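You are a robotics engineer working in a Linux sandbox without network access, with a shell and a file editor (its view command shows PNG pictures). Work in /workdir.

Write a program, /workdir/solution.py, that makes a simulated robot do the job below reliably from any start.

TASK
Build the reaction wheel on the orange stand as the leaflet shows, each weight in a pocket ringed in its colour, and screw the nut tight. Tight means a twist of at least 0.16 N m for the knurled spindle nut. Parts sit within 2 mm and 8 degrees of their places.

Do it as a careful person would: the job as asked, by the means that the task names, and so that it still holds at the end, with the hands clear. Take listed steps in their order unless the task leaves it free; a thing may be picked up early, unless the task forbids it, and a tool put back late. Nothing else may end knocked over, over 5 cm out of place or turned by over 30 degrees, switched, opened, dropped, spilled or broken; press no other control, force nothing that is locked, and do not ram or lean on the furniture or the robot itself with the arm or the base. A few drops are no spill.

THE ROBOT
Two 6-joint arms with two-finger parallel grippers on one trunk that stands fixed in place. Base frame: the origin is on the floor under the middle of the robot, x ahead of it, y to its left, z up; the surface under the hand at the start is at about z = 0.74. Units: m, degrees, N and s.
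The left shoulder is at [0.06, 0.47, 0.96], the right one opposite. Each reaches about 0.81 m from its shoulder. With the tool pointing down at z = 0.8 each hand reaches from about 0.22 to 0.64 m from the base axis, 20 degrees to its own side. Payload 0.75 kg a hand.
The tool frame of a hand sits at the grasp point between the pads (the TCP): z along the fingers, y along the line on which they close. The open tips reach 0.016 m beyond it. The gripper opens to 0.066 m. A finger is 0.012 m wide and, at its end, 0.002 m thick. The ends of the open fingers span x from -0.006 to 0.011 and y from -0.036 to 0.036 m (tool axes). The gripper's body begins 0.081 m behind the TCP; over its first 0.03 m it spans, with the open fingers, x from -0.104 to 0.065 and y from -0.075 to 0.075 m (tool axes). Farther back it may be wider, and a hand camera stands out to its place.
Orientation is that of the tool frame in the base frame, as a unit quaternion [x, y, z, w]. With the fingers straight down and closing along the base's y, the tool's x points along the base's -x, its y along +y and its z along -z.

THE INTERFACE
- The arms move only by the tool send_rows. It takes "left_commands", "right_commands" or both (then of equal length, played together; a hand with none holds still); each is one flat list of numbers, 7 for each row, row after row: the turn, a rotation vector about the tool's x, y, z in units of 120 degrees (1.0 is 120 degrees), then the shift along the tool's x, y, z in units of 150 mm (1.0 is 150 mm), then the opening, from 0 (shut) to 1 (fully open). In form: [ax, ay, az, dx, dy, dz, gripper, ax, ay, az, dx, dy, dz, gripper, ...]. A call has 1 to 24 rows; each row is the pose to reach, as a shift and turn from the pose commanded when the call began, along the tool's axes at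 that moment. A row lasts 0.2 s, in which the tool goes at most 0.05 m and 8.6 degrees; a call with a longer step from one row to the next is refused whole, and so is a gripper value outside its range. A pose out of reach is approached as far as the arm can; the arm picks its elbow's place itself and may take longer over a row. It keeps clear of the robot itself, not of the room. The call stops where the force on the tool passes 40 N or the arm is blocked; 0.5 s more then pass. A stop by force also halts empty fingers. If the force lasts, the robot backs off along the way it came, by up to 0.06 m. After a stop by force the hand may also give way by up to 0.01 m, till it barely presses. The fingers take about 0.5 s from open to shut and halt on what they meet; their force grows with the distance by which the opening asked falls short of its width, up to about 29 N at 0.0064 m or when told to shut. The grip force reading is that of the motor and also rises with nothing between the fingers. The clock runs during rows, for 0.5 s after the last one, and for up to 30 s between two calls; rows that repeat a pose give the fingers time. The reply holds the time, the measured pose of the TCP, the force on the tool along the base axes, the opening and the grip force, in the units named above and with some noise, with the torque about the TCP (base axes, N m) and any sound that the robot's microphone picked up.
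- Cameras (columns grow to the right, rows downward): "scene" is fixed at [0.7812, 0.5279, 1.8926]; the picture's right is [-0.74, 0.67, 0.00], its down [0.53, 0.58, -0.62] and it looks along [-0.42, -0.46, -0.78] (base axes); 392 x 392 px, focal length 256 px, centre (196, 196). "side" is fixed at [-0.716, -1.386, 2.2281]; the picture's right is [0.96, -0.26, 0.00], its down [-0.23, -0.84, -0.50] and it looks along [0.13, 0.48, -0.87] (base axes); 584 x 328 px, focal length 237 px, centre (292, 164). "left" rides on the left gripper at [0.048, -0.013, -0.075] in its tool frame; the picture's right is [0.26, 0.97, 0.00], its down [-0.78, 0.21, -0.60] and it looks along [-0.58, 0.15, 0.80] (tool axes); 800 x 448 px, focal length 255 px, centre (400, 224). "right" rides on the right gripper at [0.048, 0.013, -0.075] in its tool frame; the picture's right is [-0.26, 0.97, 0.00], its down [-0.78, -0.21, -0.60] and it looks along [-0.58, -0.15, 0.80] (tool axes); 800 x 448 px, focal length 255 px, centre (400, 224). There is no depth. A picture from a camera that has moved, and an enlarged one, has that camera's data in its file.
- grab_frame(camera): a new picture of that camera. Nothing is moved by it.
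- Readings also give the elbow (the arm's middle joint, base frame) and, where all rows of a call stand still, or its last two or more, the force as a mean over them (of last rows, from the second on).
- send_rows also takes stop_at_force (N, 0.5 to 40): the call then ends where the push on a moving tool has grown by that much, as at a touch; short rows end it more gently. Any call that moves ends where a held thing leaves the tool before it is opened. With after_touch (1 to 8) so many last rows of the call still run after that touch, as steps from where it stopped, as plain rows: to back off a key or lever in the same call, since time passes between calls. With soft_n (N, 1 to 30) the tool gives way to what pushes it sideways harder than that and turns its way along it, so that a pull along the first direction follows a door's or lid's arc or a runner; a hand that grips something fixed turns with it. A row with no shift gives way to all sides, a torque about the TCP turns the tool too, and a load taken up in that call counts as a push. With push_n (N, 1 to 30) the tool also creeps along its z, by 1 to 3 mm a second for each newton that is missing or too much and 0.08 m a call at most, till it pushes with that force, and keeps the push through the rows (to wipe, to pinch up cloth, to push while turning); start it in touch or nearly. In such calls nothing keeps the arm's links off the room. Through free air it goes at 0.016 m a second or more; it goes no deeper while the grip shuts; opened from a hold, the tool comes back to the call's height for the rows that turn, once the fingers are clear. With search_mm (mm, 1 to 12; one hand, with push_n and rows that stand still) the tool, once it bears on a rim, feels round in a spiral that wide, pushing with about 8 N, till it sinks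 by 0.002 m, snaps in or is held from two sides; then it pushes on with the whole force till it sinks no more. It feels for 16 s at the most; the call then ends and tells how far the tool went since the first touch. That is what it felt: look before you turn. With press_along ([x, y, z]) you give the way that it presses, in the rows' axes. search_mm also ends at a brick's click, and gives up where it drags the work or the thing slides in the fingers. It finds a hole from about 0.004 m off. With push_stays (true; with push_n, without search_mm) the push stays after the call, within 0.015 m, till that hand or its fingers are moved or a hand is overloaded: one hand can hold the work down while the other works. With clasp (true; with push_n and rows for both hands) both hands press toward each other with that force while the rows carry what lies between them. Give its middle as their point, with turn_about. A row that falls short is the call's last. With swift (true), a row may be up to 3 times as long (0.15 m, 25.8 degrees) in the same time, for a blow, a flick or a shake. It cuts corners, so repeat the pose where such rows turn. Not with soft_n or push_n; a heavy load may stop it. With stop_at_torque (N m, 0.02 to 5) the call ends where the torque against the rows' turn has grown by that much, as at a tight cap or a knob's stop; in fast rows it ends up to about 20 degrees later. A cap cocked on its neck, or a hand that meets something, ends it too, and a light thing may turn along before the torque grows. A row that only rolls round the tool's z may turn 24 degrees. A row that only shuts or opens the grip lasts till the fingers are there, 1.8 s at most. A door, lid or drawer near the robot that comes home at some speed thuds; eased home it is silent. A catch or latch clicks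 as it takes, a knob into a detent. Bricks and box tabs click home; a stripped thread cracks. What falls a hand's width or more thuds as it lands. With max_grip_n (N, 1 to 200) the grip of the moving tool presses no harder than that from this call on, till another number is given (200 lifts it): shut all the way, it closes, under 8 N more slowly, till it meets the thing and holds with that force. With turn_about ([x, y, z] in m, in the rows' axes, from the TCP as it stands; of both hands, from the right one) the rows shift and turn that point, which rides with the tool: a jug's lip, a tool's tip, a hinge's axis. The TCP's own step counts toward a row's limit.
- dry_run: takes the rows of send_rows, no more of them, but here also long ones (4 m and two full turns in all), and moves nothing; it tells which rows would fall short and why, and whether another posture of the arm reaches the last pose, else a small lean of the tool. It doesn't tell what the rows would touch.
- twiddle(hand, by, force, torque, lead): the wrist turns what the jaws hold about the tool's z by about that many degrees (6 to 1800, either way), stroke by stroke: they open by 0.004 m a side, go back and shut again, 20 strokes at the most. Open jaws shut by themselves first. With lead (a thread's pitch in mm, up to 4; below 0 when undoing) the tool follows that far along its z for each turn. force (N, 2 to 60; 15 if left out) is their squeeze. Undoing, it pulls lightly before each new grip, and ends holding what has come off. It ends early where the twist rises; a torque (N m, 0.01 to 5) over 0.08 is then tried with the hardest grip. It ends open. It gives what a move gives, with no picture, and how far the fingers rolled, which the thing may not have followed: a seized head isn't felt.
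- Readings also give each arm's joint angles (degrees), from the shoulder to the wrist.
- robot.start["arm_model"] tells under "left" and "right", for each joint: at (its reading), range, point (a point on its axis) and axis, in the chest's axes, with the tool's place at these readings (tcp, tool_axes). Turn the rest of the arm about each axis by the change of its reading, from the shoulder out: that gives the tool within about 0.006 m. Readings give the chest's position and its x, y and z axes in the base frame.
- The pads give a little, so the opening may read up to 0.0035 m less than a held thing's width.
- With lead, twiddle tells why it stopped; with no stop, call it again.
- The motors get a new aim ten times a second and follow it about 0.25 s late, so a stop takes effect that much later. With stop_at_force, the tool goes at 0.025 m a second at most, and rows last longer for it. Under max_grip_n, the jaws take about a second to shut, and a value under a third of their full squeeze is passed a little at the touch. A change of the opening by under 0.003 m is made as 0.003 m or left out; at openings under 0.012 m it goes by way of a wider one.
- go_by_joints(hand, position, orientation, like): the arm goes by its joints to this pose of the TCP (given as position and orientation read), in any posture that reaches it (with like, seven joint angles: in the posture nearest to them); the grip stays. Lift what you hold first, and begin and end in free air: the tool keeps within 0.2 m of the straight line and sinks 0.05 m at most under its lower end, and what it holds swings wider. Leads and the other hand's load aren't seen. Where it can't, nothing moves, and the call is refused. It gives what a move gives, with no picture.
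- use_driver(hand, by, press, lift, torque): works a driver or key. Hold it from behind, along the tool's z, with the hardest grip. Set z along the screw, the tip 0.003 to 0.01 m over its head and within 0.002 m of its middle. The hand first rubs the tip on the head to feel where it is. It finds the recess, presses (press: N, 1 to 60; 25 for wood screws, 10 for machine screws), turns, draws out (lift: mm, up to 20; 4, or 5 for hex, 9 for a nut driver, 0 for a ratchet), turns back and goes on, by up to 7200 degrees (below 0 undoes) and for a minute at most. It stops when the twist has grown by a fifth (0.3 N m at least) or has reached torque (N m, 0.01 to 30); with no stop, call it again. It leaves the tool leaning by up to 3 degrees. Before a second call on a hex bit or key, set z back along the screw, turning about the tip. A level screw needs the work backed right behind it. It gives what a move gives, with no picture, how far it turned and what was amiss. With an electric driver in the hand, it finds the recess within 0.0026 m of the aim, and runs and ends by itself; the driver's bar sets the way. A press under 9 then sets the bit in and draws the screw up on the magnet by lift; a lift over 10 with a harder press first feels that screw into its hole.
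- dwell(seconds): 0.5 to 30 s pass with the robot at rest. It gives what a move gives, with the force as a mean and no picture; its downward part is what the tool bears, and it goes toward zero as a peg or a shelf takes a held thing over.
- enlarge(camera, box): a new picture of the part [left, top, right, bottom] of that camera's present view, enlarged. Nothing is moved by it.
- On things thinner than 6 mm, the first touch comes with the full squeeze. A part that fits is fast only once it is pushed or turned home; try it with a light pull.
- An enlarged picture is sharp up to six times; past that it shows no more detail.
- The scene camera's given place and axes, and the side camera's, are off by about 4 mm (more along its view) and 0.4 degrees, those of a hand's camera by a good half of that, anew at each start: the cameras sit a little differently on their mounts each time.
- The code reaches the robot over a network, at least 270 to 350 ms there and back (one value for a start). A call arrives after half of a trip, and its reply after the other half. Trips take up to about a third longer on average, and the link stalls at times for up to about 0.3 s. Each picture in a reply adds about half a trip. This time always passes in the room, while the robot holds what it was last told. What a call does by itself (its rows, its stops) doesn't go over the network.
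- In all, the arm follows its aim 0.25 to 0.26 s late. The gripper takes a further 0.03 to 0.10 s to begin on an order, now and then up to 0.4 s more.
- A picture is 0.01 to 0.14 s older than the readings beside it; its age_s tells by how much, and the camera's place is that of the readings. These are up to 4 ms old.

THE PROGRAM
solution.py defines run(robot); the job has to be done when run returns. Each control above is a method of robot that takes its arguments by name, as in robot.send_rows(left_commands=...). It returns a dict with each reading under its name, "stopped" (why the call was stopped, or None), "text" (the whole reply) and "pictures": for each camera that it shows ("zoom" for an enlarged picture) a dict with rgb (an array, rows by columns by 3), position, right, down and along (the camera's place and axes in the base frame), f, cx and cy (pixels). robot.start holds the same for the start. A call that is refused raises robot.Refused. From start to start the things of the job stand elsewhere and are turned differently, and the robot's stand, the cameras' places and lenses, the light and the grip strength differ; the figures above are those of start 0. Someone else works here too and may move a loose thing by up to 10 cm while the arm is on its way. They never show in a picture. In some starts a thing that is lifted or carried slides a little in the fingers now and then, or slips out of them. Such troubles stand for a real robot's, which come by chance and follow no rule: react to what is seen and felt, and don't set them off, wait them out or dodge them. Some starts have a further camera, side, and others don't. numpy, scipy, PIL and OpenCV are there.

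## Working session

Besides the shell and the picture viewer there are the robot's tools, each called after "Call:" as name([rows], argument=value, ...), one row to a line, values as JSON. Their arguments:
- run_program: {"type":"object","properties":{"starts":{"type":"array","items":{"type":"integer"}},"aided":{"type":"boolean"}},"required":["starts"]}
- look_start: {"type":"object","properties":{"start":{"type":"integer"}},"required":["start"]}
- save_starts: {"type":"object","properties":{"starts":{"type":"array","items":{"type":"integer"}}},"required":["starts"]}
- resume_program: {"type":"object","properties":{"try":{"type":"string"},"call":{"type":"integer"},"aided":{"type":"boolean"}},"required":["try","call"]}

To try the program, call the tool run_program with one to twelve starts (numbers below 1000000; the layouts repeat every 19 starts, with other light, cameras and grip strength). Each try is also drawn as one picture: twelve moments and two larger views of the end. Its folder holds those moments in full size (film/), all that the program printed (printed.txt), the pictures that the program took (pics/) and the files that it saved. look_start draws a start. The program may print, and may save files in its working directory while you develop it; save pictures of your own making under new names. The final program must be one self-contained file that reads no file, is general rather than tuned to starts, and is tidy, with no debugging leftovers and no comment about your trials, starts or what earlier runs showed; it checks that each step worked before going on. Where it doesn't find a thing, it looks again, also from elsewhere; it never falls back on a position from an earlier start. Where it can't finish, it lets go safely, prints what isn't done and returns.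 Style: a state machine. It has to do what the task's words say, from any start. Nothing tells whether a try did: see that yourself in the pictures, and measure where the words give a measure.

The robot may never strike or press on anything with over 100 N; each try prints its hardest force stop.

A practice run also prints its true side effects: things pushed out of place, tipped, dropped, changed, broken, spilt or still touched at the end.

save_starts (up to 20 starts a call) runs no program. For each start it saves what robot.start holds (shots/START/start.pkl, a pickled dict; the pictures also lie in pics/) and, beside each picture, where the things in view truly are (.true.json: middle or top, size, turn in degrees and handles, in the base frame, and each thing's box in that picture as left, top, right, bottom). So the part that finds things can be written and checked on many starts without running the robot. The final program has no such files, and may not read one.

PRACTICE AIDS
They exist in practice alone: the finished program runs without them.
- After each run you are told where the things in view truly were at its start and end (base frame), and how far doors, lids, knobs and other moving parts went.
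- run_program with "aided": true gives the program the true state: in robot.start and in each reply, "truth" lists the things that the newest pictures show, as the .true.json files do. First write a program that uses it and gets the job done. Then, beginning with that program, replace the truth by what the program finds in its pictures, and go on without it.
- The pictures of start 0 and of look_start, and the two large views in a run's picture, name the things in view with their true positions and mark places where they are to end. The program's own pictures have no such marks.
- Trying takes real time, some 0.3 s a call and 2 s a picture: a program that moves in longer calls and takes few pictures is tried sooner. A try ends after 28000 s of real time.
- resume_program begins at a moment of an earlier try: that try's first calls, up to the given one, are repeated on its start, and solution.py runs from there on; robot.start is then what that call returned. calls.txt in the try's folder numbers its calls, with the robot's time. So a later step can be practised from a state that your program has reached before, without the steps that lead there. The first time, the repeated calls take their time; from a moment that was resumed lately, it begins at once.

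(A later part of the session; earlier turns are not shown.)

```bash
cd /workdir; cat src/c_arm.py src/d_bench.py
```

```text
# ---------------------------------------------------------------- one arm with its camera

OPEN = 0.066
FEEL = 4.0
PITCH, ROLL = np.eye(6)[[1, 5]]
# The soft joints come to rest short of their command: by LAG when sinking, the shoulder by CLIMB more when rising.
LAG, CLIMB = np.array([0, 0.2, 0.2, -0.1, -0.3, 0.1]) * DEG, -1.7 * DEG
# The joints that steer in fine motion, and how far a command must lead them before they move.
STEER, FRICTION, TRIM = [0, 4], np.array([0.1, 0.2]) * DEG, np.array([0.6, 1.3]) * DEG
BRAKE, LAST_BIT = 0.5 * DEG, 7 * MM
# How far the true arm may be from the read one: in its joints, at its foot and at its hand.
DOUBT = np.r_[0.02, 0.015, 0.015, 0.04, 0.03, 0.05, leeway(0.5, 0.1, 3, 5), leeway(0.3, 0.3, 1, 1)]


class Slipped(Exception):
    """The part has left the fingers."""


class Blocked(Exception):
    """The arm could not follow its rows."""


def camera_of(picture):
    axes = np.array([picture['right'], picture['down'], picture['along']]).T
    return pose(picture['position'], Rotation.from_matrix(axes).as_matrix())


class Arm:
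    """Keeps track of the joint angles commanded, and of how the true arm differs from its readings."""

    def __init__(self, robot, side):
        self.robot, self.side, self.reading = robot, side, robot.start
        picture = robot.start['pictures'][side]
        self.given_mount = self.mount = inv(self.read_pose) @ camera_of(picture)
        self.balance = white_balance(picture)
        self.errors, self.sightings = np.zeros(len(DOUBT)), []
        self.lag, self.command = LAG.copy(), self.joints + LAG
        self.opening, self.holding, self.held = OPEN, None, None

    def read(self, name):
        return np.array(self.reading[f'{self.side}_{name}'])

    @property
    def read_pose(self):
        return pose(self.read('position'), Rotation.from_quat(self.read('orientation')).as_matrix())

    @property
    def joints(self):
        return inverse(shifted(self.read_pose, -SHOULDER[self.side]))

    @property
    def pose(self):
        return self.pose_at(self.joints)

    @property
    def push(self):
        """Upward force on the tool, with the joints' friction in it."""
        return self.read('ft_force')[2]

    def pose_at(self, joints, errors=None):
        """The true pose of the tool at these readings."""
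        errors = self.errors if errors is None else errors
        return shifted(step(errors[6:12]) @ forward(joints + errors[:6])[0] @ step(errors[12:]), SHOULDER[self.side])

    def joints_for(self, T):
        own = inv(step(self.errors[6:12])) @ shifted(T, -SHOULDER[self.side]) @ inv(step(self.errors[12:]))
        return inverse(own) - self.errors[:6]

    def ease(self, T):
        """How far the elbow stays from being stretched at pose T; negative if the arm cannot go there."""
        q = self.joints_for(T) / DEG
        fits = abs(q[0]) < 150 and -60 < q[1] < 98 and q[2] < 165 and abs(q[3]) < 165 and 14 < q[4] < 118 and abs(q[5]) < 165
        return (q[2] - 28) * DEG if fits else -1.0

    def play(self, path, opening=None, **options):
        """Runs through a list of joint commands."""
        self.opening = self.opening if opening is None else opening
        for first in range(0, len(path), 20):
            origin, rows = forward(self.command)[0], []
            for joints in path[first:first + 20]:
                move = step_between(origin, forward(joints)[0])
                rows += [*move[:3] / (120 * DEG), *move[3:] / 0.15, min(self.opening / OPEN, 1.0)]
            self.reading = self.robot.send_rows(**{f'{self.side}_commands': [float(v) for v in rows]}, **options)
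            self.command = self.joints + self.lag if self.reading['stopped'] else joints
            if self.holding and not self.grips(self.holding):
                raise Slipped
            if self.reading['stopped']:
                raise Blocked(self.reading['stopped'])

    def grips(self, kind):
        return -4 * MM < self.read('finger_gap') - kind.width < 2 * MM

    def set_fingers(self, opening, **options):
        if opening:
            self.holding = None
        self.play([self.command] * 4, opening, **options)

    def move(self, T, pace=0.03, opening=None):
        """Goes straight to a pose, `pace` metres a row."""
        start, goal = self.command - self.lag, self.joints_for(T)
        climb = PITCH * CLIMB * (goal[1] < self.joints[1] - 0.5 * DEG)
        for count in itertools.count(max(1, math.ceil(norm(T[:3, 3] - self.pose_at(start)[:3, 3]) / pace))):
            path = [q + self.lag + climb * min(1, (k + 1) / 3) for k, q in enumerate(route(start, goal, count))]
            path.append(goal + self.lag + climb)
            poses = [forward(q)[0] for q in [self.command] + path]
            steps = np.array([step_between(*pair) for pair in zip(poses, poses[1:])])
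            if norm(steps[:, :3]).max() < 7.5 * DEG and norm(steps[:, 3:]).max() < 0.047:
                return self.play(path, opening)

    def look(self, point=None, size=0.0):
        """A picture from the hand, enlarged round a point so that it shows `size` metres from top to bottom."""
        if point is None:
            picture = self.robot.grab_frame(camera=self.side)['pictures'][self.side]
        else:
            whole = View(self.robot.start['pictures'][self.side], self.pose @ self.mount)
            frame = np.array(whole.free.shape[::-1])
            box = frame * np.clip(size * whole.scale(point) / frame[1], 1 / 6, 1)
            corner = np.clip(whole.project(point) - box / 2, 0, frame - box)
            edges = [int(round(v)) for v in (*corner, *(corner + box))]
            picture = self.robot.enlarge(camera=self.side, box=edges)['pictures']['zoom']
        axes = (camera_of(picture) @ inv(self.given_mount))[:3, :3]
        joints = inverse(pose(self.read('position') - SHOULDER[self.side], axes))
        tool = self.pose_at(joints)
        view = View(picture, tool @ self.mount, self.balance)
        view.joints, view.tool = joints, tool
        view.hide_fingers(tool, self.holding.width + 2 * MM if self.holding else self.read('finger_gap'))
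        return view

    def find_mount(self):
        """Places the camera on the hand by where it sees the tips of the open fingers."""
        view = self.look(apply(self.pose, 0.008 * Z), 0.055)
        view.free[2:-2, 2:-2] = 1
        rough = best_match(view, fingertip_edges, shifts(view.tool, 7.5 * MM, 1.5 * MM, (X, Y, Z)), 1.5 * MM)
        tips = fit(view, fingertip_edges, rough, leeway(0, 0, 5, 5), 1.5 * MM)
        if tips.quality > 0.7:
            self.mount = inv(tips.pose) @ view.camera
        return tips.quality > 0.7

    def calibrate(self, view, sighting, stand, stand_known):
        """Adds a sighting of the stand and solves for the arm's errors; returns the stand's pose."""
        spread = np.linalg.inv(sighting.information + np.eye(6)) + np.diag(leeway(0.08, 0.08, 0.25, 0.25) ** 2)
        self.sightings.append((view.joints, inv(view.tool) @ sighting.pose, np.linalg.cholesky(np.linalg.inv(spread)).T))
        doubt = np.r_[DOUBT, 0.1, 0.02, 0.02]
        if stand_known:
            doubt[9:11], doubt[18:] = 0.02, 1e-6

        def misses(x):
            moved = stand @ step(np.r_[0, 0, x[18:], 0])
            return np.concatenate([weight @ step_between(self.pose_at(joints, x[:18]) @ seen, moved)
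                                   for joints, seen, weight in self.sightings] + [x / doubt])

        x = least_squares(misses, np.r_[self.errors, 0, 0, 0], loss='soft_l1', f_scale=2, x_scale=doubt, max_nfev=20).x
        self.errors = x[:18]
        return stand @ step(np.r_[0, 0, x[18:], 0])


class Servo:
    """Fine motion of one point of the tool: the shoulder lowers it, the base and the wrist steer it sideways.

    It begins by sinking onto pose T in free air, to learn the shoulder's lag there.
    """

    def __init__(self, arm, T, point):
        arm.move(T, 0.006)
        arm.lag[1] = (arm.command - arm.joints)[1]
        self.arm, self.axes, self.point = arm, T[:3, :3], point
        self.level, self.free_pushes, self.trim = self.place[2], [arm.push], np.zeros(2)

    @property
    def place(self):
        return apply(self.arm.pose, self.point)

    @property
    def load(self):
        """The force with which the point bears on something."""
        return self.arm.push - np.median(self.free_pushes)

    @property
    def sways(self):
        """How each joint moves the point."""
        T, axes, places = forward(self.arm.joints)
        return np.cross(axes, apply(T, self.point) - places)

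    def miss(self, target):
        """The sideways error that would be left after the shoulder alone had made the last bit of the way down."""
        drop, arc = np.clip(self.place[2] - target[2], 0, LAST_BIT), self.sways[1]
        return (target - self.place + drop * arc / arc[2])[:2]

    def joints_at(self, target, height):
        return self.arm.joints_for(pose(np.r_[target[:2], height] - self.axes @ self.point, self.axes))

    def nudge(self, target, sink, gain=0.3, sweep=0.0, wiggle=0.0):
        """One small step toward a target, with the shoulder commanded lower by `sink`, or held if that is None.

        The steering joints are trimmed by `gain` and helped over their friction. The wrist then swings the
        point through a spiral of radius `sweep`, and rolls to and fro by `wiggle`.
        """
        self.level -= sink or 0.0
        height = np.clip(self.place[2], self.level - LAST_BIT, self.level + LAST_BIT)
        command = self.joints_at(target, np.clip(target[2], height - LAST_BIT, height))
        command[1] = self.joints_at(target, self.level)[1] - BRAKE * (sink is None)
        sways = self.sways[:, :2]
        wanted = np.linalg.solve(sways[STEER].T, self.miss(target))
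        wanted *= np.abs(wanted) * norm(sways[STEER]) > 0.35 * MM
        self.trim = np.clip(self.trim + gain * wanted, -TRIM, TRIM)
        command[STEER] += self.trim + FRICTION * np.sign(wanted)
        path = [command + self.arm.lag]
        if sweep or wiggle:
            for phase in np.arange(1, 17) / 16 * math.pi:
                swing = sweep * math.sin(phase) * np.array([math.cos(5 * phase), math.sin(5 * phase)])
                path.append(path[0] + np.r_[0, 0, 0, np.linalg.solve(sways[3:5].T, swing), wiggle * math.sin(2 * phase)])
        self.arm.play(path)
        dev.step(self, target, sink, gain, sweep)  #dev

    def lower(self, target, tolerance):
        """Lowers the point onto a target, or till something bears it; it waits wherever it is out of line."""
        waits = 0
        for _ in range(40):
            above = self.place[2] - target[2]
            if above < 0.8 * MM or self.load > 3.5:
                break
            if norm(self.miss(target)) > tolerance * (1 + (waits / 12) ** 2) + 0.3 * max(0.0, above - LAST_BIT):
                waits += 1
                self.nudge(target, None)
            else:
                self.nudge(target, np.clip(0.7 * above, 1.5 * MM, 3.5 * MM))
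                if self.load < 2.5:
                    self.free_pushes.append(self.arm.push)

    def press(self, target, **options):
        """One step down, or up, toward bearing lightly on whatever is below."""
        self.nudge(target, np.clip(0.7 * MM * (FEEL - self.load), -2 * MM, 3 * MM), 0.3 * (self.load < 2), **options)


# ---------------------------------------------------------------- the parts, and finding them

# rim: radii between which its top shows `colour`; width: where it is gripped; tips: height of the finger tips then.
Kind = namedtuple('Kind', 'name colour shape radius height rim face width tips reversible', defaults=[False])
STAND = Kind('stand', ORANGE, stand_edges, 0.085, 0.095, (0.030, 0.052), 0.010, 0, 0)
SPACER = Kind('spacer', BLUE, spacer_edges, 0.013, 0.010, (0.008, 0.012), 0.010, 0.026, 0.002, True)
WHEEL = Kind('wheel', BLACK, wheel_edges, 0.050, 0.023, (0.010, 0.047), 0.012, 0.026, 0.0135)
DISC = Kind('clamp disc', GREY, disc_edges, 0.039, 0.013, (0.014, 0.036), 0.003, 0.026, 0.005)
NUT = Kind('nut', GREEN, nut_edges, 0.015, 0.015, (0.006, 0.013), 0.015, 0.030, 0.004)
WEIGHTS = {colour: Kind(f'{name} weight', colour, weight_edges, 0.007, 0.020, (0, 0.0045), 0.020, 0.014, 0.011, True)
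           for colour, name in ((RED, 'red'), (GREY, 'steel'), (YELLOW, 'brass'))}
RINGS = (YELLOW, GREY, RED, GREY) * 2
KINDS = [WHEEL, DISC, NUT, SPACER, *WEIGHTS.values()]

CELL = 1.5 * MM
GRID = np.stack(np.meshgrid(np.arange(0.18, 0.82, CELL), np.arange(-0.42, 0.58, CELL), [TABLE], indexing='ij'), -1)[:, :, 0]


def is_weight(kind):
    return kind.shape is weight_edges


def round_share(mask, inner, outer):
    """For each cell, the share of a ring round it that the mask covers."""
    steps = np.arange(-math.ceil(outer / CELL), math.ceil(outer / CELL) + 1) * CELL
    radii = np.hypot(*np.meshgrid(steps, steps))
    ring = ((radii >= inner) & (radii <= outer)).astype(np.float32)
    return cv2.filter2D(mask.astype(np.float32), -1, ring / ring.sum(), borderType=cv2.BORDER_CONSTANT)


def spots(plan, kind):
    """The places in a colour plan of the table that look like a kind of thing, the likeliest first."""
    inside = round_share(plan == kind.colour, *kind.rim)
    around = round_share(plan == MAT, kind.radius + 4 * MM, kind.radius + 14 * MM)
    alone = round_share(plan == kind.colour, kind.radius + 2 * MM, kind.radius + 8 * MM) < 0.36
    score = (inside + around) * (inside > (0.45 if kind.radius >= WHEEL.radius else 0.65)) * (around > 0.3) * alone
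    places = []
    while score.max() > 0 and len(places) < 8:
        places.append(GRID[np.unravel_index(score.argmax(), score.shape)])
        score[norm(GRID - places[-1]) < kind.radius + 12 * MM] = 0
    return places


def spun(poses, angles):
    return [T @ pose(rotation=turn(Z * angle * DEG)) for T in poses for angle in angles]


def measure(view, kind, T, reach, freedom, angles=(0,), names=None):
    """Finds a thing within `reach` of pose T, or turned from it by one of the angles; first by colour, if named."""
    spacing = max(reach / 5, 0.5 * MM)
    guide = view if names is None else view.copy(np.dstack([names == kind.colour] * 3) * np.float32(60))
    T = best_match(guide, kind.shape, spun(shifts(T, reach, spacing, T[:2, :3]), angles), spacing)
    return fit(view, kind.shape, T, freedom, max(1.5 * spacing, 1.2 * MM))


def measure_among(view, kind, middles, attitudes, spacing, freedom):
    """Finds a part that has its middle near one of some points and its axes near one of some rotations."""
    guide, options = view.copy(0.25 * view.rgb + np.float32(60) * (colours(view) == kind.colour)[..., None]), []
    for axes in attitudes:
        poses = np.tile(pose(rotation=axes), (len(middles), 1, 1))
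        poses[:, :3, 3] = middles - kind.height / 2 * axes[:, 2]
        scores = match_scores(guide, kind.shape, poses, spacing)
        options.append((scores.max(), poses[scores.argmax()]))
    sightings = []
    for _, T in sorted(options, key=lambda option: -option[0])[:3 + len(options) // 12]:
        rough = fit(view, kind.shape, T, freedom, 1.5 * spacing)
        sightings.append(fit(view, kind.shape, rough.pose, freedom, 1 * MM))
    return max(sightings, key=lambda each: each.quality * min(each.seen, 0.8))


def measure_lying(view, kind, point):
    """Finds a part that lies on its side on the table, about on the line of sight to a point."""
    grid = shifts(pose(view.point_at(view.project(point), kind.radius)), 7.5 * MM, 1.5 * MM)
    attitudes = [turn(Z * heading * DEG) @ turn(Y * 90 * DEG) for heading in range(0, 180, 12)]
    freedom = np.array([10 * DEG, 0, 0, 1 * MM, 5 * MM, 5 * MM])
    return measure_among(view, kind, np.array(grid)[:, :3, 3], attitudes, 1.5 * MM, freedom)


def measure_tumbled(view, kind, point):
    """Finds a part that lies anyhow, at any height up to the spindle's tip, about on the line of sight to a point."""
    eye, spacing = view.camera[:3, 3], math.hypot(kind.radius, kind.height / 2) / 6
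    sight = (point - eye) / norm(point - eye)
    far, near = (max((TABLE + height - eye[2]) / sight[2], 0.06) for height in (0.004, TIP + 0.005))
    across = Rotation.align_vectors([sight], [Z])[0].as_matrix()
    grid = [T for distance in np.geomspace(near, far, 7) for T in shifts(pose(eye + distance * sight, across), 3 * spacing, spacing)]
    attitudes = [turn(Z * heading) @ turn(Y * tilt) @ turn(Z * spin * DEG)
                 for tilt in np.arange(0, 121 if kind.reversible else 61, 15) * DEG
                 for heading in np.linspace(0, 2 * math.pi, max(1, round(24 * math.sin(tilt))), endpoint=False)
                 for spin in (range(0, 45, 9) if kind is WHEEL else (0,))]
    return measure_among(view, kind, np.array(grid)[:, :3, 3], [axes for axes in attitudes if axes[:, 2] @ sight < 0.1],
                         spacing, leeway(15, 10 * (kind is WHEEL), 20, 20))


def ring_colours(view, names, T):
    """The colour of each ring of a wheel at pose T; None where it cannot be told."""
    seen = colours_at(view, names, apply(T, POCKETS[:, None] + 8.9 * MM * ring_of(24) + WHEEL.face * Z))
    votes = np.array([(seen == RED).sum(1), (seen == GREY).sum(1), np.isin(seen, (YELLOW, ORANGE)).sum(1)])
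    return [(RED, GREY, YELLOW)[v.argmax()] if v.max() >= 6 else None for v in votes.T]


def yellow_first(view, names, T):
    """The wheel's pose with x through the yellow pockets, which is along its slotted bore."""
    rings = ring_colours(view, names, T)
    marks = [sum(rings[(first + k) % 8] == colour for k, colour in enumerate(RINGS))
             for first in range(4)]
    return T @ pose(rotation=turn(Z * np.argmax(marks) * 45 * DEG)) if max(marks) >= 4 else None


def find_parts(view, names):
    """The loose parts that stand on the table in a picture, as (kind, pose)."""
    found, plans = [], {}
    for kind in KINDS:
        if kind.face not in plans:
            plans[kind.face] = colours_at(view, names, GRID + kind.face * Z)
        for place in spots(plans[kind.face], kind):
            taken = any(norm(T[:3, 3] - place) < other.radius + kind.radius for other, T in found)
            if taken or norm(place - view.camera[:3, 3]) > 0.45:
                continue
            if kind is WHEEL:
                seen = measure(view, kind, pose(place), 10 * MM, leeway(0, 10, 5, 0), range(0, 45, 5))
                T = yellow_first(view, names, seen.pose)
            else:
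                seen = measure(view, kind, pose(place), 10 * MM, leeway(0, 0, 5, 0), names=names)
                T = seen.pose
            if T is not None and seen.quality > 0.6 and seen.seen > 0.7:
                if not is_weight(kind) or measure_lying(view, kind, place + kind.face * Z).quality < seen.quality + 0.05:
                    found.append((kind, T))
    return found


class Part:
    """A thing of some kind at a pose, which has its origin in the middle of the foot."""

    def __init__(self, kind, T):
        self.kind, self.pose = kind, T

    @property
    def place(self):
        return self.pose[:3, 3]

    @property
    def middle(self):
        return apply(self.pose, self.kind.height / 2 * Z)

    @property
    def flipped(self):
        """Its pose when the top is taken for the foot."""
        return self.pose @ pose(self.kind.height * Z, turn(Y * math.pi))

    @property
    def stray(self):
        """Whether it does anything but stand level on the table."""
        return tilt_of(self.pose) > 3 * DEG or self.place[2] > TABLE + 5 * MM

    @property
    def toppled(self):
        return tilt_of(self.pose) > 25 * DEG

    def corners(self, margin=0.0):
        """Points round its foot and its top."""
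        rim = (self.kind.radius + margin) * ring_of(16)
        return apply(self.pose, np.vstack([rim, rim + (self.kind.height + margin) * Z]))

    def posts(self):
        """Upright cylinders that enclose it, as (point on the axis, radius, height of the top over that point)."""
        if tilt_of(self.pose) > 5 * DEG:
            offsets = self.corners() - self.middle
            return [(self.middle, norm(offsets[:, :2]).max(), offsets[:, 2].max())]
        return [(self.place, self.kind.radius, self.kind.face), (self.place, self.kind.width / 2, self.kind.height)]

    def overlaps(self, other):
        return norm(self.middle - other.middle) < 0.8 * (self.kind.radius + other.kind.radius)

    def shows(self, view, names, colour, heights=(1.0,)):
        """The share of it that has some colour in a picture, taken at these fractions of the height of its face."""
        ring = np.mean(self.kind.rim) * ring_of(12)
        points = apply(self.pose, np.array([ring + height * self.kind.face * Z for height in heights]))
        return np.isin(colours_at(view, names, points), (colour, ORANGE if colour == YELLOW else colour)).mean()


# ---------------------------------------------------------------- the bench

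# Heights on the stand: the spindle's tip, and the seats of the parts.
TIP, SEAT = 0.095, {'spacer': 0.044, 'wheel': 0.054, 'clamp disc': 0.077, 'nut': 0.0905}
POCKET_FLOOR = 0.003
# Points on the front and the sides of the gripper's body.
BODY = MM * np.array([(x, y, z) for x in np.linspace(-104, 65, 12) for y in np.linspace(-75, 75, 11) for z in (-81, -110, -140)
                      if z == -81 or x in (-104, 65) or abs(y) == 75])


def hand_points(opening):
    """Points on the fingers and under the gripper's body, with the room that each of them needs."""
    blades = [a + share * (b - a) for corners in fingers(opening)[:2] for a, b in itertools.product(corners[:4], corners)
              for share in (0, 0.06, 0.12, 0.25, 0.45, 0.7, 1)]
    points = np.vstack([np.unique(np.round(blades, 3), axis=0), *fingers(opening)[2:], BODY])
    return points, np.interp(-points[:, 2], [-0.005, 0.081], [2 * MM, 8 * MM])


class Bench:
    """What is known of the table: the stand, the parts on it, the loose parts and the bare mat between them."""

    def __init__(self, stand):
        self.stand, self.mounted, self.loose = stand, [], []
        self.bare = np.zeros(GRID.shape[:2], bool)
        self.clutter = np.zeros(GRID.shape[:2])

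    def on_spindle(self, height):
        return self.stand[:3, 3] + height * Z

    def note(self, view):
        """Brings the knowledge up to date with a picture."""
        names, view = colours(view), view.copy()
        view.hide(Part(WHEEL, pose(self.on_spindle(0.057))).corners(1 * MM) if len(self.mounted) > 1
                  else Part(NUT, pose(self.on_spindle(0.040))).corners(8 * MM))
        strays = [part for part in self.loose if part.stray]
        found = [part for part in itertools.starmap(Part, find_parts(view, names)) if not any(map(part.overlaps, strays))]
        unchanged = [part for part in self.loose if part not in strays and not any(map(part.overlaps, found))
                     and part.shows(view, names, MAT) < 0.9]
        self.loose = strays + unchanged + found
        self.bare |= (colours_at(view, names, GRID) == MAT) & (norm(GRID - view.camera[:3, 3]) < 0.6)
        for place, radius in [(self.on_spindle(0), STAND.radius)] + [(part.place, part.kind.radius) for part in found]:
            self.bare |= norm(GRID - place) < radius + 0.012
        # Whatever else covers the mat, such as the leaflet, is taken for a steep hill.
        self.clutter = 1.8 * CELL * cv2.distanceTransform((~self.bare).astype(np.uint8), cv2.DIST_L2, 3)

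    def patches(self, view, kind):
        """Points where a picture shows a patch of a part's colour that nothing known accounts for, likeliest first."""
        names, view = colours(view), view.copy()
        for part in self.loose + [part for part in self.mounted if part.kind.colour == kind.colour]:
            view.hide(part.corners(1.5 * MM))
        view.hide(np.vstack([self.on_spindle(height) + 6 * MM * ring_of(8) for height in (0.077 if self.mounted[1:] else 0.044, TIP)]))
        width = max(2, round(4.5 * MM * view.scale(view.point_at(view.middle, 0.03))))
        mask = cv2.morphologyEx(np.uint8((names == kind.colour) * view.free), cv2.MORPH_OPEN,
                                cv2.getStructuringElement(cv2.MORPH_ELLIPSE, (width, width)))
        _, _, stats, pixels = cv2.connectedComponentsWithStats(mask)
        options = []
        for area, pixel in zip(stats[1:, cv2.CC_STAT_AREA], pixels[1:]):
            point = view.point_at(pixel, 0.03)
            oddness = abs(math.log(area / view.scale(point) ** 2 / (math.pi * (kind.radius ** 2 + kind.height ** 2 / 16))))
            if oddness < 1.8 and norm(point - view.camera[:3, 3]) < 0.33:
                options.append((oddness, point))
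        return [point for _, point in sorted(options, key=lambda option: option[0])]

    def identify(self, view, kind, point):
        """Takes in the part that an enlarged picture shows about a point, however it lies."""
        options = [(measure_tumbled(view, kind, point), 0.8)]
        if is_weight(kind):
            options.append((measure_lying(view, kind, point), 0.7))
        seen, bar = max(options, key=lambda option: option[0].quality - option[1])
        names, part = colours(view), Part(kind, seen.pose)
        dev.show('stray', view, kind, seen, pose(point))  #dev
        if seen.quality < bar or seen.seen < 0.6 or part.shows(view, names, kind.colour, (0.1, 0.3, 0.5, 0.7, 0.9)) < 0.3:
            return
        T = part.flipped if kind.reversible and seen.pose[2, 2] < 0 else seen.pose
        T = yellow_first(view, names, T) if kind is WHEEL else T
        if T is None:
            return
        part.pose = upright(T) if tilt_of(T) < 4 * DEG else T
        height, sight = part.corners()[:, 2].min() - TABLE, part.middle - view.camera[:3, 3]
        if height < 7 * MM:
            part.pose = shifted(part.pose, -height * sight / sight[2])
        borne = height < 0.025 or norm((part.middle - self.on_spindle(0))[:2]) < WHEEL.radius + kind.radius
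        known = any(other.kind is kind and part.overlaps(other) for other in self.loose + self.mounted)
        if borne and not known and self.bare[self.cells(part.middle[None])].all():
            self.loose.append(part)

    def cells(self, points):
        return tuple(np.clip((points - GRID[0, 0])[:, :2] / CELL, 0, np.array(self.bare.shape) - 1).astype(int).T)

    def free_round(self, places):
        """The radius of bare, empty mat round each place."""
        to_clutter = CELL * cv2.distanceTransform(self.bare.astype(np.uint8), cv2.DIST_L2, 3)[self.cells(places)]
        to_parts = [norm((places - place)[:, :2]) - radius for part in self.loose for place, radius, _ in part.posts()]
        return np.min([to_clutter - 0.01, norm(places - self.on_spindle(0)) - STAND.radius, *to_parts], axis=0)

    def room(self, points, but=None, finished=False):
        """For each point, about how far it is from everything on the table, except one part."""
        stack = [(0.042, 0.040), (0.015, 0.044), (0.006, TIP)] + [(WHEEL.radius, 0.080), (0.015, 0.091)] * finished
        posts = [(self.on_spindle(0), radius, top) for radius, top in stack]
        posts += [post for part in self.loose + self.mounted if part is not but for post in part.posts()]
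        places, radii, tops = (np.array(column) for column in zip(*posts))
        offsets = points[:, None] - places
        to_posts = np.maximum(norm(offsets[..., :2]) - radii, offsets[..., 2] - tops).min(1)
        to_plate = (np.abs(apply(inv(self.stand), points)) - PLATE * MM).max(1)
        hill = self.clutter[self.cells(points)]
        to_hill = np.where(hill > 5 * MM, 0.5 * (points[:, 2] - TABLE - hill), 1.0)
        return np.min([to_posts, to_plate, to_hill], axis=0)
```

```bash
cd /workdir; cat src/e_plan.py; sed -n 1,260p src/f_job.py
```

```text
# ---------------------------------------------------------------- planning grasps

PAD = np.array([0.0033, 0, 0.0115])
SPARE = 0.013
ROLLS = np.array([0, 20, -20, 40, -40, 60, -60, 80, -80]) * DEG
Plan = namedtuple('Plan', 'cost arm part held spot')


def hold(kind, lean, centred=False):
    """The pose of a part in a hand that leans by this much. A centred part is on the tool's own axis."""
    pad = PAD * [not centred, 1, 1]
    above_tips = (0.016 - pad[2]) * math.cos(lean) + (0.008 - pad[0]) * math.sin(lean)
    return pose(pad) @ inv(pose((kind.tips + above_tips) * Z, turn(-Y * lean) @ FINGERS_DOWN))


def lean_of(held):
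    return math.atan2(-held[0, 2], -held[2, 2])


def squared(held, less=0.0):
    """The pose of a round part in the hand with its y along the fingers' closing, taken to lean `less` than it does."""
    lean = lean_of(held)
    return pose(held[:3, 3], (turn(-Y * (lean - math.copysign(less, lean))) @ FINGERS_DOWN).T)


def foot_out(kind, held):
    """The pose of a part in the hand, with the end that points away from the hand taken for its foot."""
    return Part(kind, held).flipped if held[2, 2] > 0 else held


def facing(arm, place, roll=0.0):
    """An upright pose at a place, turned by `roll` from pointing away from the shoulder."""
    return pose(place, turn(Z * (bearing(arm.side, place) + roll)))


def handles(arm, part):
    """The pose of a round part, spun or flipped in each way in which the fingers may close along its y."""
    slant = part.pose[:3, :3] @ upright(part.pose)[:3, :3].T
    if not part.toppled:
        return [pose(part.place, slant @ facing(arm, part.place, roll)[:3, :3]) for roll in ROLLS]
    level = Part(part.kind, pose(part.place, slant @ turn(Z * math.atan2(part.pose[1, 2], part.pose[0, 2]))))
    return spun([level.pose] + [level.flipped] * part.kind.reversible, (0, 180))


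def strain(arm, T):
    """What it costs the arm to work at pose T and to come to it from above; infinite if it cannot."""
    ease, rolls = min(arm.ease(T), arm.ease(raised(T, 0.15))), np.abs(arm.joints_for(T)[3::2]) / DEG
    return math.inf if ease < 0 or rolls[0] > 65 else max(0.0, 12 - ease / DEG) + 0.05 * rolls.sum()


class Planner:
    """Chooses which hand takes a part and how, and where a part that is out of the left hand's way is put down."""

    def __init__(self, bench, left, right):
        self.bench, self.left, self.right = bench, left, right
        self.hands = {kind.name: hand_points(kind.width + SPARE) for kind in KINDS}

    def cost(self, arm, T, part, finished=False):
        """The cost of having the open hand round a part at tool pose T."""
        cost = strain(arm, T)
        if cost == math.inf:
            return cost
        points, needs = self.hands[part.kind.name]
        room = min((self.bench.room(apply(T, points), part, finished) - needs).min(),
                   apply(T, BODY)[:, 2].min() - TABLE - 8 * MM)
        return math.inf if room < 0 else cost + 2 * max(0.0, 6 - room / MM)

    def grasps(self, arm, part, leans, direct=False, finished=False):
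        """The best grasp at each lean, as (cost, pose of the part in the hand)."""
        tips, ground = np.vstack(fingers(part.kind.width + SPARE)), part.corners()[:, 2].min() + 2 * MM
        for lean in leans:
            held = hold(part.kind, lean * DEG, centred=direct and part.kind is NUT)
            tools = [handle @ inv(held) for handle in handles(arm, part)]
            tools = [shifted(T, max(0.0, ground - apply(T, tips)[:, 2].min()) * Z) for T in tools]
            options = [(self.cost(arm, T, part, finished), inv(T) @ part.pose) for T in tools]
            if direct and part.kind is WHEEL:
                options = [(cost + self.mounting(WHEEL, held, self.bench.on_spindle(SEAT['wheel']))[0], held)
                           for cost, held in options]
            cost, held = min(options, key=lambda option: option[0])
            if cost < math.inf:
                yield cost + 0.3 * abs(lean - (15 if is_weight(part.kind) else 0)), held

    def mounting(self, kind, held, place):
        """The best tool pose for setting a held part upright at a place on the stand, with its cost."""
        if kind is WHEEL:
            tools = [pose(place, self.bench.stand[:3, :3] @ turn(Z * yaw * DEG)) @ inv(held) for yaw in (90, -90)]
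        else:
            tools = [facing(self.left, place, roll) @ inv(squared(held)) for roll in ROLLS[:5]]
        return min(((strain(self.left, T), T) for T in tools), key=lambda option: option[0])

    def direct(self, part, finished=False):
        """A plan to take a part with the left hand straight to the stand, or None."""
        if part.toppled:
            return None
        leans = (0,) if part.kind is NUT else (10, 15, 20, 25) if is_weight(part.kind) else (0, 5, 10, 15)
        plans = [Plan(cost, self.left, part, held, None) for cost, held in self.grasps(self.left, part, leans, True, finished)]
        return min(plans, key=lambda plan: plan.cost, default=None)

    def relay(self, part, finished=False):
        """A plan to bring a part to where the left hand can take it, or None."""
        leans = range(-70, 71, 5) if part.toppled else range(0, 56, 5)
        grasps = sorted(((cost, arm, held) for arm in (self.right, self.left)
                         for cost, held in self.grasps(arm, part, leans, False, finished)), key=lambda grasp: grasp[0])
        for cost, arm, held in grasps[:8]:
            spot = self.spot(arm, part, foot_out(part.kind, held))
            if spot is not None:
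                return Plan(100 + cost, arm, part, held, spot)
        return None

    def spot(self, arm, part, held):
        """A tool pose for putting a held part down on bare mat where the left hand can take it, or None."""
        places = GRID[::12, ::12].reshape(-1, 3)
        room = self.bench.free_round(places) - part.kind.radius
        reach = norm((places - SHOULDER['left'])[:, :2])
        costs = norm(places - part.place) + 6 * np.maximum(0, 0.04 - room) + 4 * np.maximum(0, reach - 0.56)
        usable = (room > 0.018) & (reach < 0.64) & (reach > 0.3)
        # A weight that is held across the fingers is put down a little aslant, and rights itself.
        crosswise = is_weight(part.kind) and not -10 * DEG < lean_of(held) < 30 * DEG
        ways = list(itertools.product(np.arange(-150, 151, 30) * DEG, (0, 10, 20)) if crosswise else zip(ROLLS[:5], [0] * 5))
        for place in places[usable][np.argsort(costs[usable])]:
            tools = [(facing(arm, place, roll) @ inv(squared(held, slant * DEG)), slant) for roll, slant in ways]
            cost, T = min(((self.cost(arm, T, part) + 0.3 * slant, T) for T, slant in tools), key=lambda option: option[0])
            if cost < (22 if crosswise else 15) and self.direct(Part(part.kind, upright(T @ held)), finished=True):
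                return T
        return None


# ---------------------------------------------------------------- the job

State = enum.Enum('State', 'FIND_STAND CALIBRATE SURVEY CHOOSE SEARCH APPROACH GRASP SET_DOWN MOUNT CHECK '
                           'START_NUT RUN_NUT_DOWN TIGHTEN RECOVER LEAVE DONE')

# Views of the stand for calibration: distance, lean, lean to the side, roll.
SIGHTS = [(0.26, 0, 0, 0), (0.23, 0, 15, 50), (0.21, 0, -15, -50), (0.19, 25, 0, 0), (0.18, 15, 20, 110),
          (0.18, 15, -20, -110), (0.16, 0, 0, 30), (0.15, 0, 0, 0)]
# Places to look at when surveying the table: hand, x, y, roll.
LOOKOUTS = [('right', 0.60, -0.12, 0), ('right', 0.45, -0.15, 0), ('right', 0.30, -0.15, -30), ('right', 0.35, 0.05, -20),
            ('left', 0.35, 0.30, 20), ('left', 0.50, 0.35, 0), ('left', 0.64, 0.28, 0), ('left', 0.62, 0.08, 0)]
MORE_LOOKOUTS = [(side, x, y, roll) for roll in (0, 70, -70) for side, ys in (('left', (0.05, 0.22, 0.42)), ('right', (-0.28, -0.12, 0.05)))
                 for x in (0.3, 0.44, 0.58, 0.68) for y in ys]
SEATING, TIGHT = 0.08, 0.225
STROKE = 150 * DEG
SETBACKS = 25


def viewpoint(arm, point, distance, lean=0, sideways=0, roll=0):
    """A tool pose from which the camera sees a point clear of the fingers, leaning more if the reach needs it."""
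    for more in range(0, 51, 3):
        axes = aimed(arm.side, point, (lean + more) * DEG) @ turn(X * sideways * DEG) @ turn(Z * roll * DEG)
        T = pose(point - axes @ [0.015, 0, distance], axes)
        if arm.ease(T) > 8 * DEG:
            return T
    return None


class Job:
    """The state machine. Each state is a method of the same name, which returns the next state."""

    def __init__(self, robot):
        self.robot = robot
        self.arms = {side: Arm(robot, side) for side in SHOULDER}
        self.left, self.right = self.arms['left'], self.arms['right']
        self.active = self.right
        self.bench = self.planner = self.guess = None
        self.plan = self.wheel = self.servo = self.nut = None
        self.drag, self.visits = [], Counter()
        self.empty_pockets = list(range(len(RINGS)))
        self.tight = False
        self.setbacks = 0

    def run(self):
        state = State.FIND_STAND
        state = dev.begin(self, state)  #dev
        while state is not State.DONE:
            dev.state(self, state)  #dev
            try:
                state = getattr(self, state.name.lower())()
            except Slipped:
                state = self.setback('a part slipped out of the fingers', State.RECOVER)
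            except (Blocked, self.robot.Refused) as reason:
                state = State.DONE if state is State.LEAVE else self.setback(f'a move was stopped: {reason}', State.RECOVER)
        print('The wheel is built and the nut is tight.' if self.tight else 'Not done: ' + ', '.join(self.undone()) + '.')

    def setback(self, reason, state):
        print(f'Setback: {reason}.')
        self.setbacks += 1
        return state if self.setbacks < SETBACKS else State.LEAVE

    def undone(self):
        """The names of the parts that are not in place yet, in the leaflet's order."""
        mounted = [part.kind for part in self.bench.mounted] if self.bench else []
        steps = [kind for kind in (SPACER, WHEEL) if kind not in mounted] + [WEIGHTS[RINGS[k]] for k in self.empty_pockets]
        return [kind.name for kind in steps + [DISC] * (DISC not in mounted) + [NUT] * (not self.tight)]

    def missing(self):
        return Counter(self.undone()) - Counter(part.kind.name for part in self.bench.loose)

    def wanted(self):
        """The kinds of part that may go on next."""
        undone = self.undone()
        first = next(kind for kind in KINDS if kind.name == undone[0])
        return [kind for kind in WEIGHTS.values() if kind.name in undone] if is_weight(first) else [first]

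    # ------------------------------------------------------------ moving and looking

    def park(self, arm):
        place = SHOULDER[arm.side] * [1, 0.8, 1] + [0.28, 0, 0.03]
        arm.move(raised(arm.pose, 0.15))
        arm.move(pose(place, aimed(arm.side, place)))

    def use(self, arm):
        """Gives the table to one arm."""
        if self.active is not arm:
            self.park(self.right if arm is self.left else self.left)
            self.active = arm
        return arm

    def travel(self, arm, T, opening=None):
        """Goes up and across to pose T or over it, as low as the things on the way allow."""
        points = hand_points(arm.opening if opening is None else max(opening, arm.opening))[0]
        if arm.holding:
            points = np.vstack([points, Part(arm.holding, arm.held).corners()])
        for height in (0.065, 0.09, 0.115, 0.14, 0.165):
            start, end = raised(arm.pose, height), raised(T, height)
            way = [start] + [arm.pose_at(q) for q in route(arm.joints_for(start), arm.joints_for(end), 16)]
            if min(self.bench.room(apply(each, points)).min() for each in way) > 0.017:
                break
        if start[2, 3] > arm.pose[2, 3] + 3 * MM:
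            arm.move(start, 0.015)
        arm.move(end, opening=opening)

    def go_to_lookout(self, side, x, y, roll):
        """Brings a hand high over a place on the table, and returns its arm; None if that is out of reach."""
        T = viewpoint(self.arms[side], np.array([x, y, TABLE]), 0.23, roll=roll)
        if T is None:
            return None
        arm = self.use(self.arms[side])
        if arm.pose[2, 3] < TABLE + 0.14:
            arm.move(raised(arm.pose, 0.15))
        arm.move(T, opening=OPEN)
        return arm

    @staticmethod
    def look(arm, point=None, size=0.0):
        """A picture from the hand, with whatever it holds masked."""
        view = arm.look(point, size)
        if arm.holding:
            view.hide(Part(arm.holding, view.tool @ arm.held).corners(2 * MM))
        return view

    def scan(self, arm):
        """Updates what is known of the table from where the hand is, and returns the picture."""
        view = self.look(arm)
        self.bench.note(view)
        return view

    def hunt(self, arm):
        """Scans the table, and looks closely at whatever might be a missing part that has tumbled."""
        view = self.scan(arm)
        for kind in KINDS:
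            for point in self.bench.patches(view, kind)[:4] if kind.name in self.missing() else ():
                if kind.name in self.missing():
                    self.bench.identify(arm.look(point, 3 * kind.radius + 0.035), kind, point)

    @staticmethod
    def inspect(arm):
        """Measures the pose of the held part in the hand; False if the picture doesn't show it there."""
        kind, sightings = arm.holding, []
        view = arm.look(apply(arm.pose @ arm.held, kind.height / 2 * Z), 2 * kind.radius + 0.024)
        freedom = leeway(8, 5, 3, 3) if kind is WHEEL else leeway(8, 0, 3, 3) * [0.1, 1, 1, 1, 0.3, 1]
        for reach in (2 * MM, 5 * MM, 9 * MM):
            pivots = [pose(PAD, turn(Y * angle * DEG)) @ pose(-PAD) for angle in np.linspace(-3, 3, 11) * reach / MM]
            poses = [T @ pivot @ arm.held for T in shifts(view.tool, reach, reach / 6, (X, Z)) for pivot in pivots]
            rough = best_match(view, kind.shape, spun(poses, (-3, 0, 3) if kind is WHEEL else (0,)), max(reach / 6, 0.6 * MM))
            sightings.append(fit(view, kind.shape, rough, freedom, 1 * MM))
            if sightings[-1].quality > 0.85:
                break
        seen = max(sightings, key=lambda each: each.quality)
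        dev.held(arm, view, kind, seen)  #dev
        if seen.quality > 0.6:
            arm.held = inv(view.tool) @ seen.pose
        return seen.quality > 0.6

    # ------------------------------------------------------------ states: getting to know the table

    def find_stand(self):
        pictures = [self.robot.start['pictures'][camera] for camera in ('scene', 'left', 'right')]
        at_start = [View(picture, camera_of(picture), white_balance(picture)) for picture in pictures]
        from_above = (arm.look() for arm in itertools.starmap(self.go_to_lookout, LOOKOUTS[::-1]) if arm)
        for view in itertools.chain(at_start[self.setbacks:], from_above):
            places = spots(colours_at(view, colours(view), GRID + STAND.face * Z), STAND)
            if places:
                self.guess = places[0]
                return State.CALIBRATE
        print('The orange stand is nowhere to be seen.')
        return State.LEAVE

    def calibrate(self):
        """Each arm views the stand from several sides, which shows how its readings err."""
        stand = None
        for arm in (self.left, self.right):
            self.use(arm).sightings, mount_found = [], False
            for sight in SIGHTS:
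                middle = (self.guess if stand is None else stand[:3, 3]) + STAND.face * Z
                T = viewpoint(arm, middle, *sight)
                if T is None:
                    continue
                arm.move(T, opening=OPEN)
                mount_found = mount_found or arm.find_mount()
                view = arm.look(middle, 0.2 if len(arm.sightings) > 1 else 0.32)
                seen = self.sight_stand(view, stand, first=not arm.sightings) if mount_found else None
                if seen:
                    if stand is None:
                        yaw = wrap(math.atan2(seen.pose[1, 0], seen.pose[0, 0]), math.pi)
                        stand = pose(np.r_[seen.pose[:2, 3], TABLE], turn(Z * yaw))
                    stand = arm.calibrate(view, seen, stand, stand_known=arm is self.right)
            dev.calibrated(arm, stand)  #dev
            if len(arm.sightings) < 5:
                return self.setback('the stand was not seen well', State.FIND_STAND)
        self.bench = Bench(stand)
        self.planner = Planner(self.bench, self.left, self.right)
        return State.SURVEY

    @staticmethod
    def sight_stand(view, stand, first):
        T = np.eye(4) if stand is None else stand
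        if first:
            places = spots(colours_at(view, colours(view), GRID + STAND.face * Z), STAND)
            if not places:
                return None
            T = pose(places[0], T[:3, :3])
        angles = range(-88, 89, 4) if stand is None else range(-8, 9, 4)
        rough = measure(view, STAND, T, 0.018, leeway(4, 4, 10, 10), angles)
        seen = fit(view, stand_edges, rough.pose, leeway(4, 4, 10, 10), 2 * MM)
        dev.show('stand', view, STAND, seen)  #dev
        return seen if seen.quality > 0.65 else None

    def survey(self):
        for arm in filter(None, itertools.starmap(self.go_to_lookout, LOOKOUTS)):
            self.scan(arm)
        dev.bench(self)  #dev
        return State.CHOOSE

    def search(self):
        """Looks for the parts that are missing: from where the hand is, then from lookouts, the near and new ones first."""
        def remoteness(lookout):
            side, x, y, roll = lookout
            return (norm(self.active.pose[:2, 3] - (x, y)) + abs(roll) / 700 + 0.08 * (side != self.active.side)
                    + 0.1 * self.visits[lookout])

        self.hunt(self.active)
        for lookout in sorted(MORE_LOOKOUTS, key=remoteness):
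            if not self.missing():
                break
            self.visits[lookout] += 1
            if self.go_to_lookout(*lookout):
                self.hunt(self.active)
        if self.missing():
            print('Nowhere to be seen:', ', '.join(self.missing()) + '.')
            return State.LEAVE
        dev.bench(self)  #dev
        return State.CHOOSE

    # ------------------------------------------------------------ states: fetching a part

    def choose(self):
        planner, wanted = self.planner, self.wanted()
        parts = [part for part in self.bench.loose if part.kind in wanted]
        if self.missing():
            return State.SEARCH
        plans = []
        if WHEEL in wanted:
            # Parts that the wheel would shut in behind the stand are moved while there is room.
            plans = [planner.relay(part) for part in self.bench.loose
                     if part not in parts and not planner.direct(part, True) and not planner.relay(part, True)]
        # Whatever has tumbled may be in the way, so it is taken first.
        plans += [planner.direct(part) or planner.relay(part) for part in parts if part.stray]
        plans = (list(filter(None, plans)) or list(filter(None, map(planner.direct, parts)))
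                 or list(filter(None, map(planner.relay, parts))))
        if not plans:
            self.bench.loose = [part for part in self.bench.loose if part not in parts]
            return self.setback(f'no way to take the {parts[0].kind.name}', State.SEARCH)
        self.plan = min(plans, key=lambda plan: plan.cost)
        dev.plan(self.plan)  #dev
        return State.APPROACH
```

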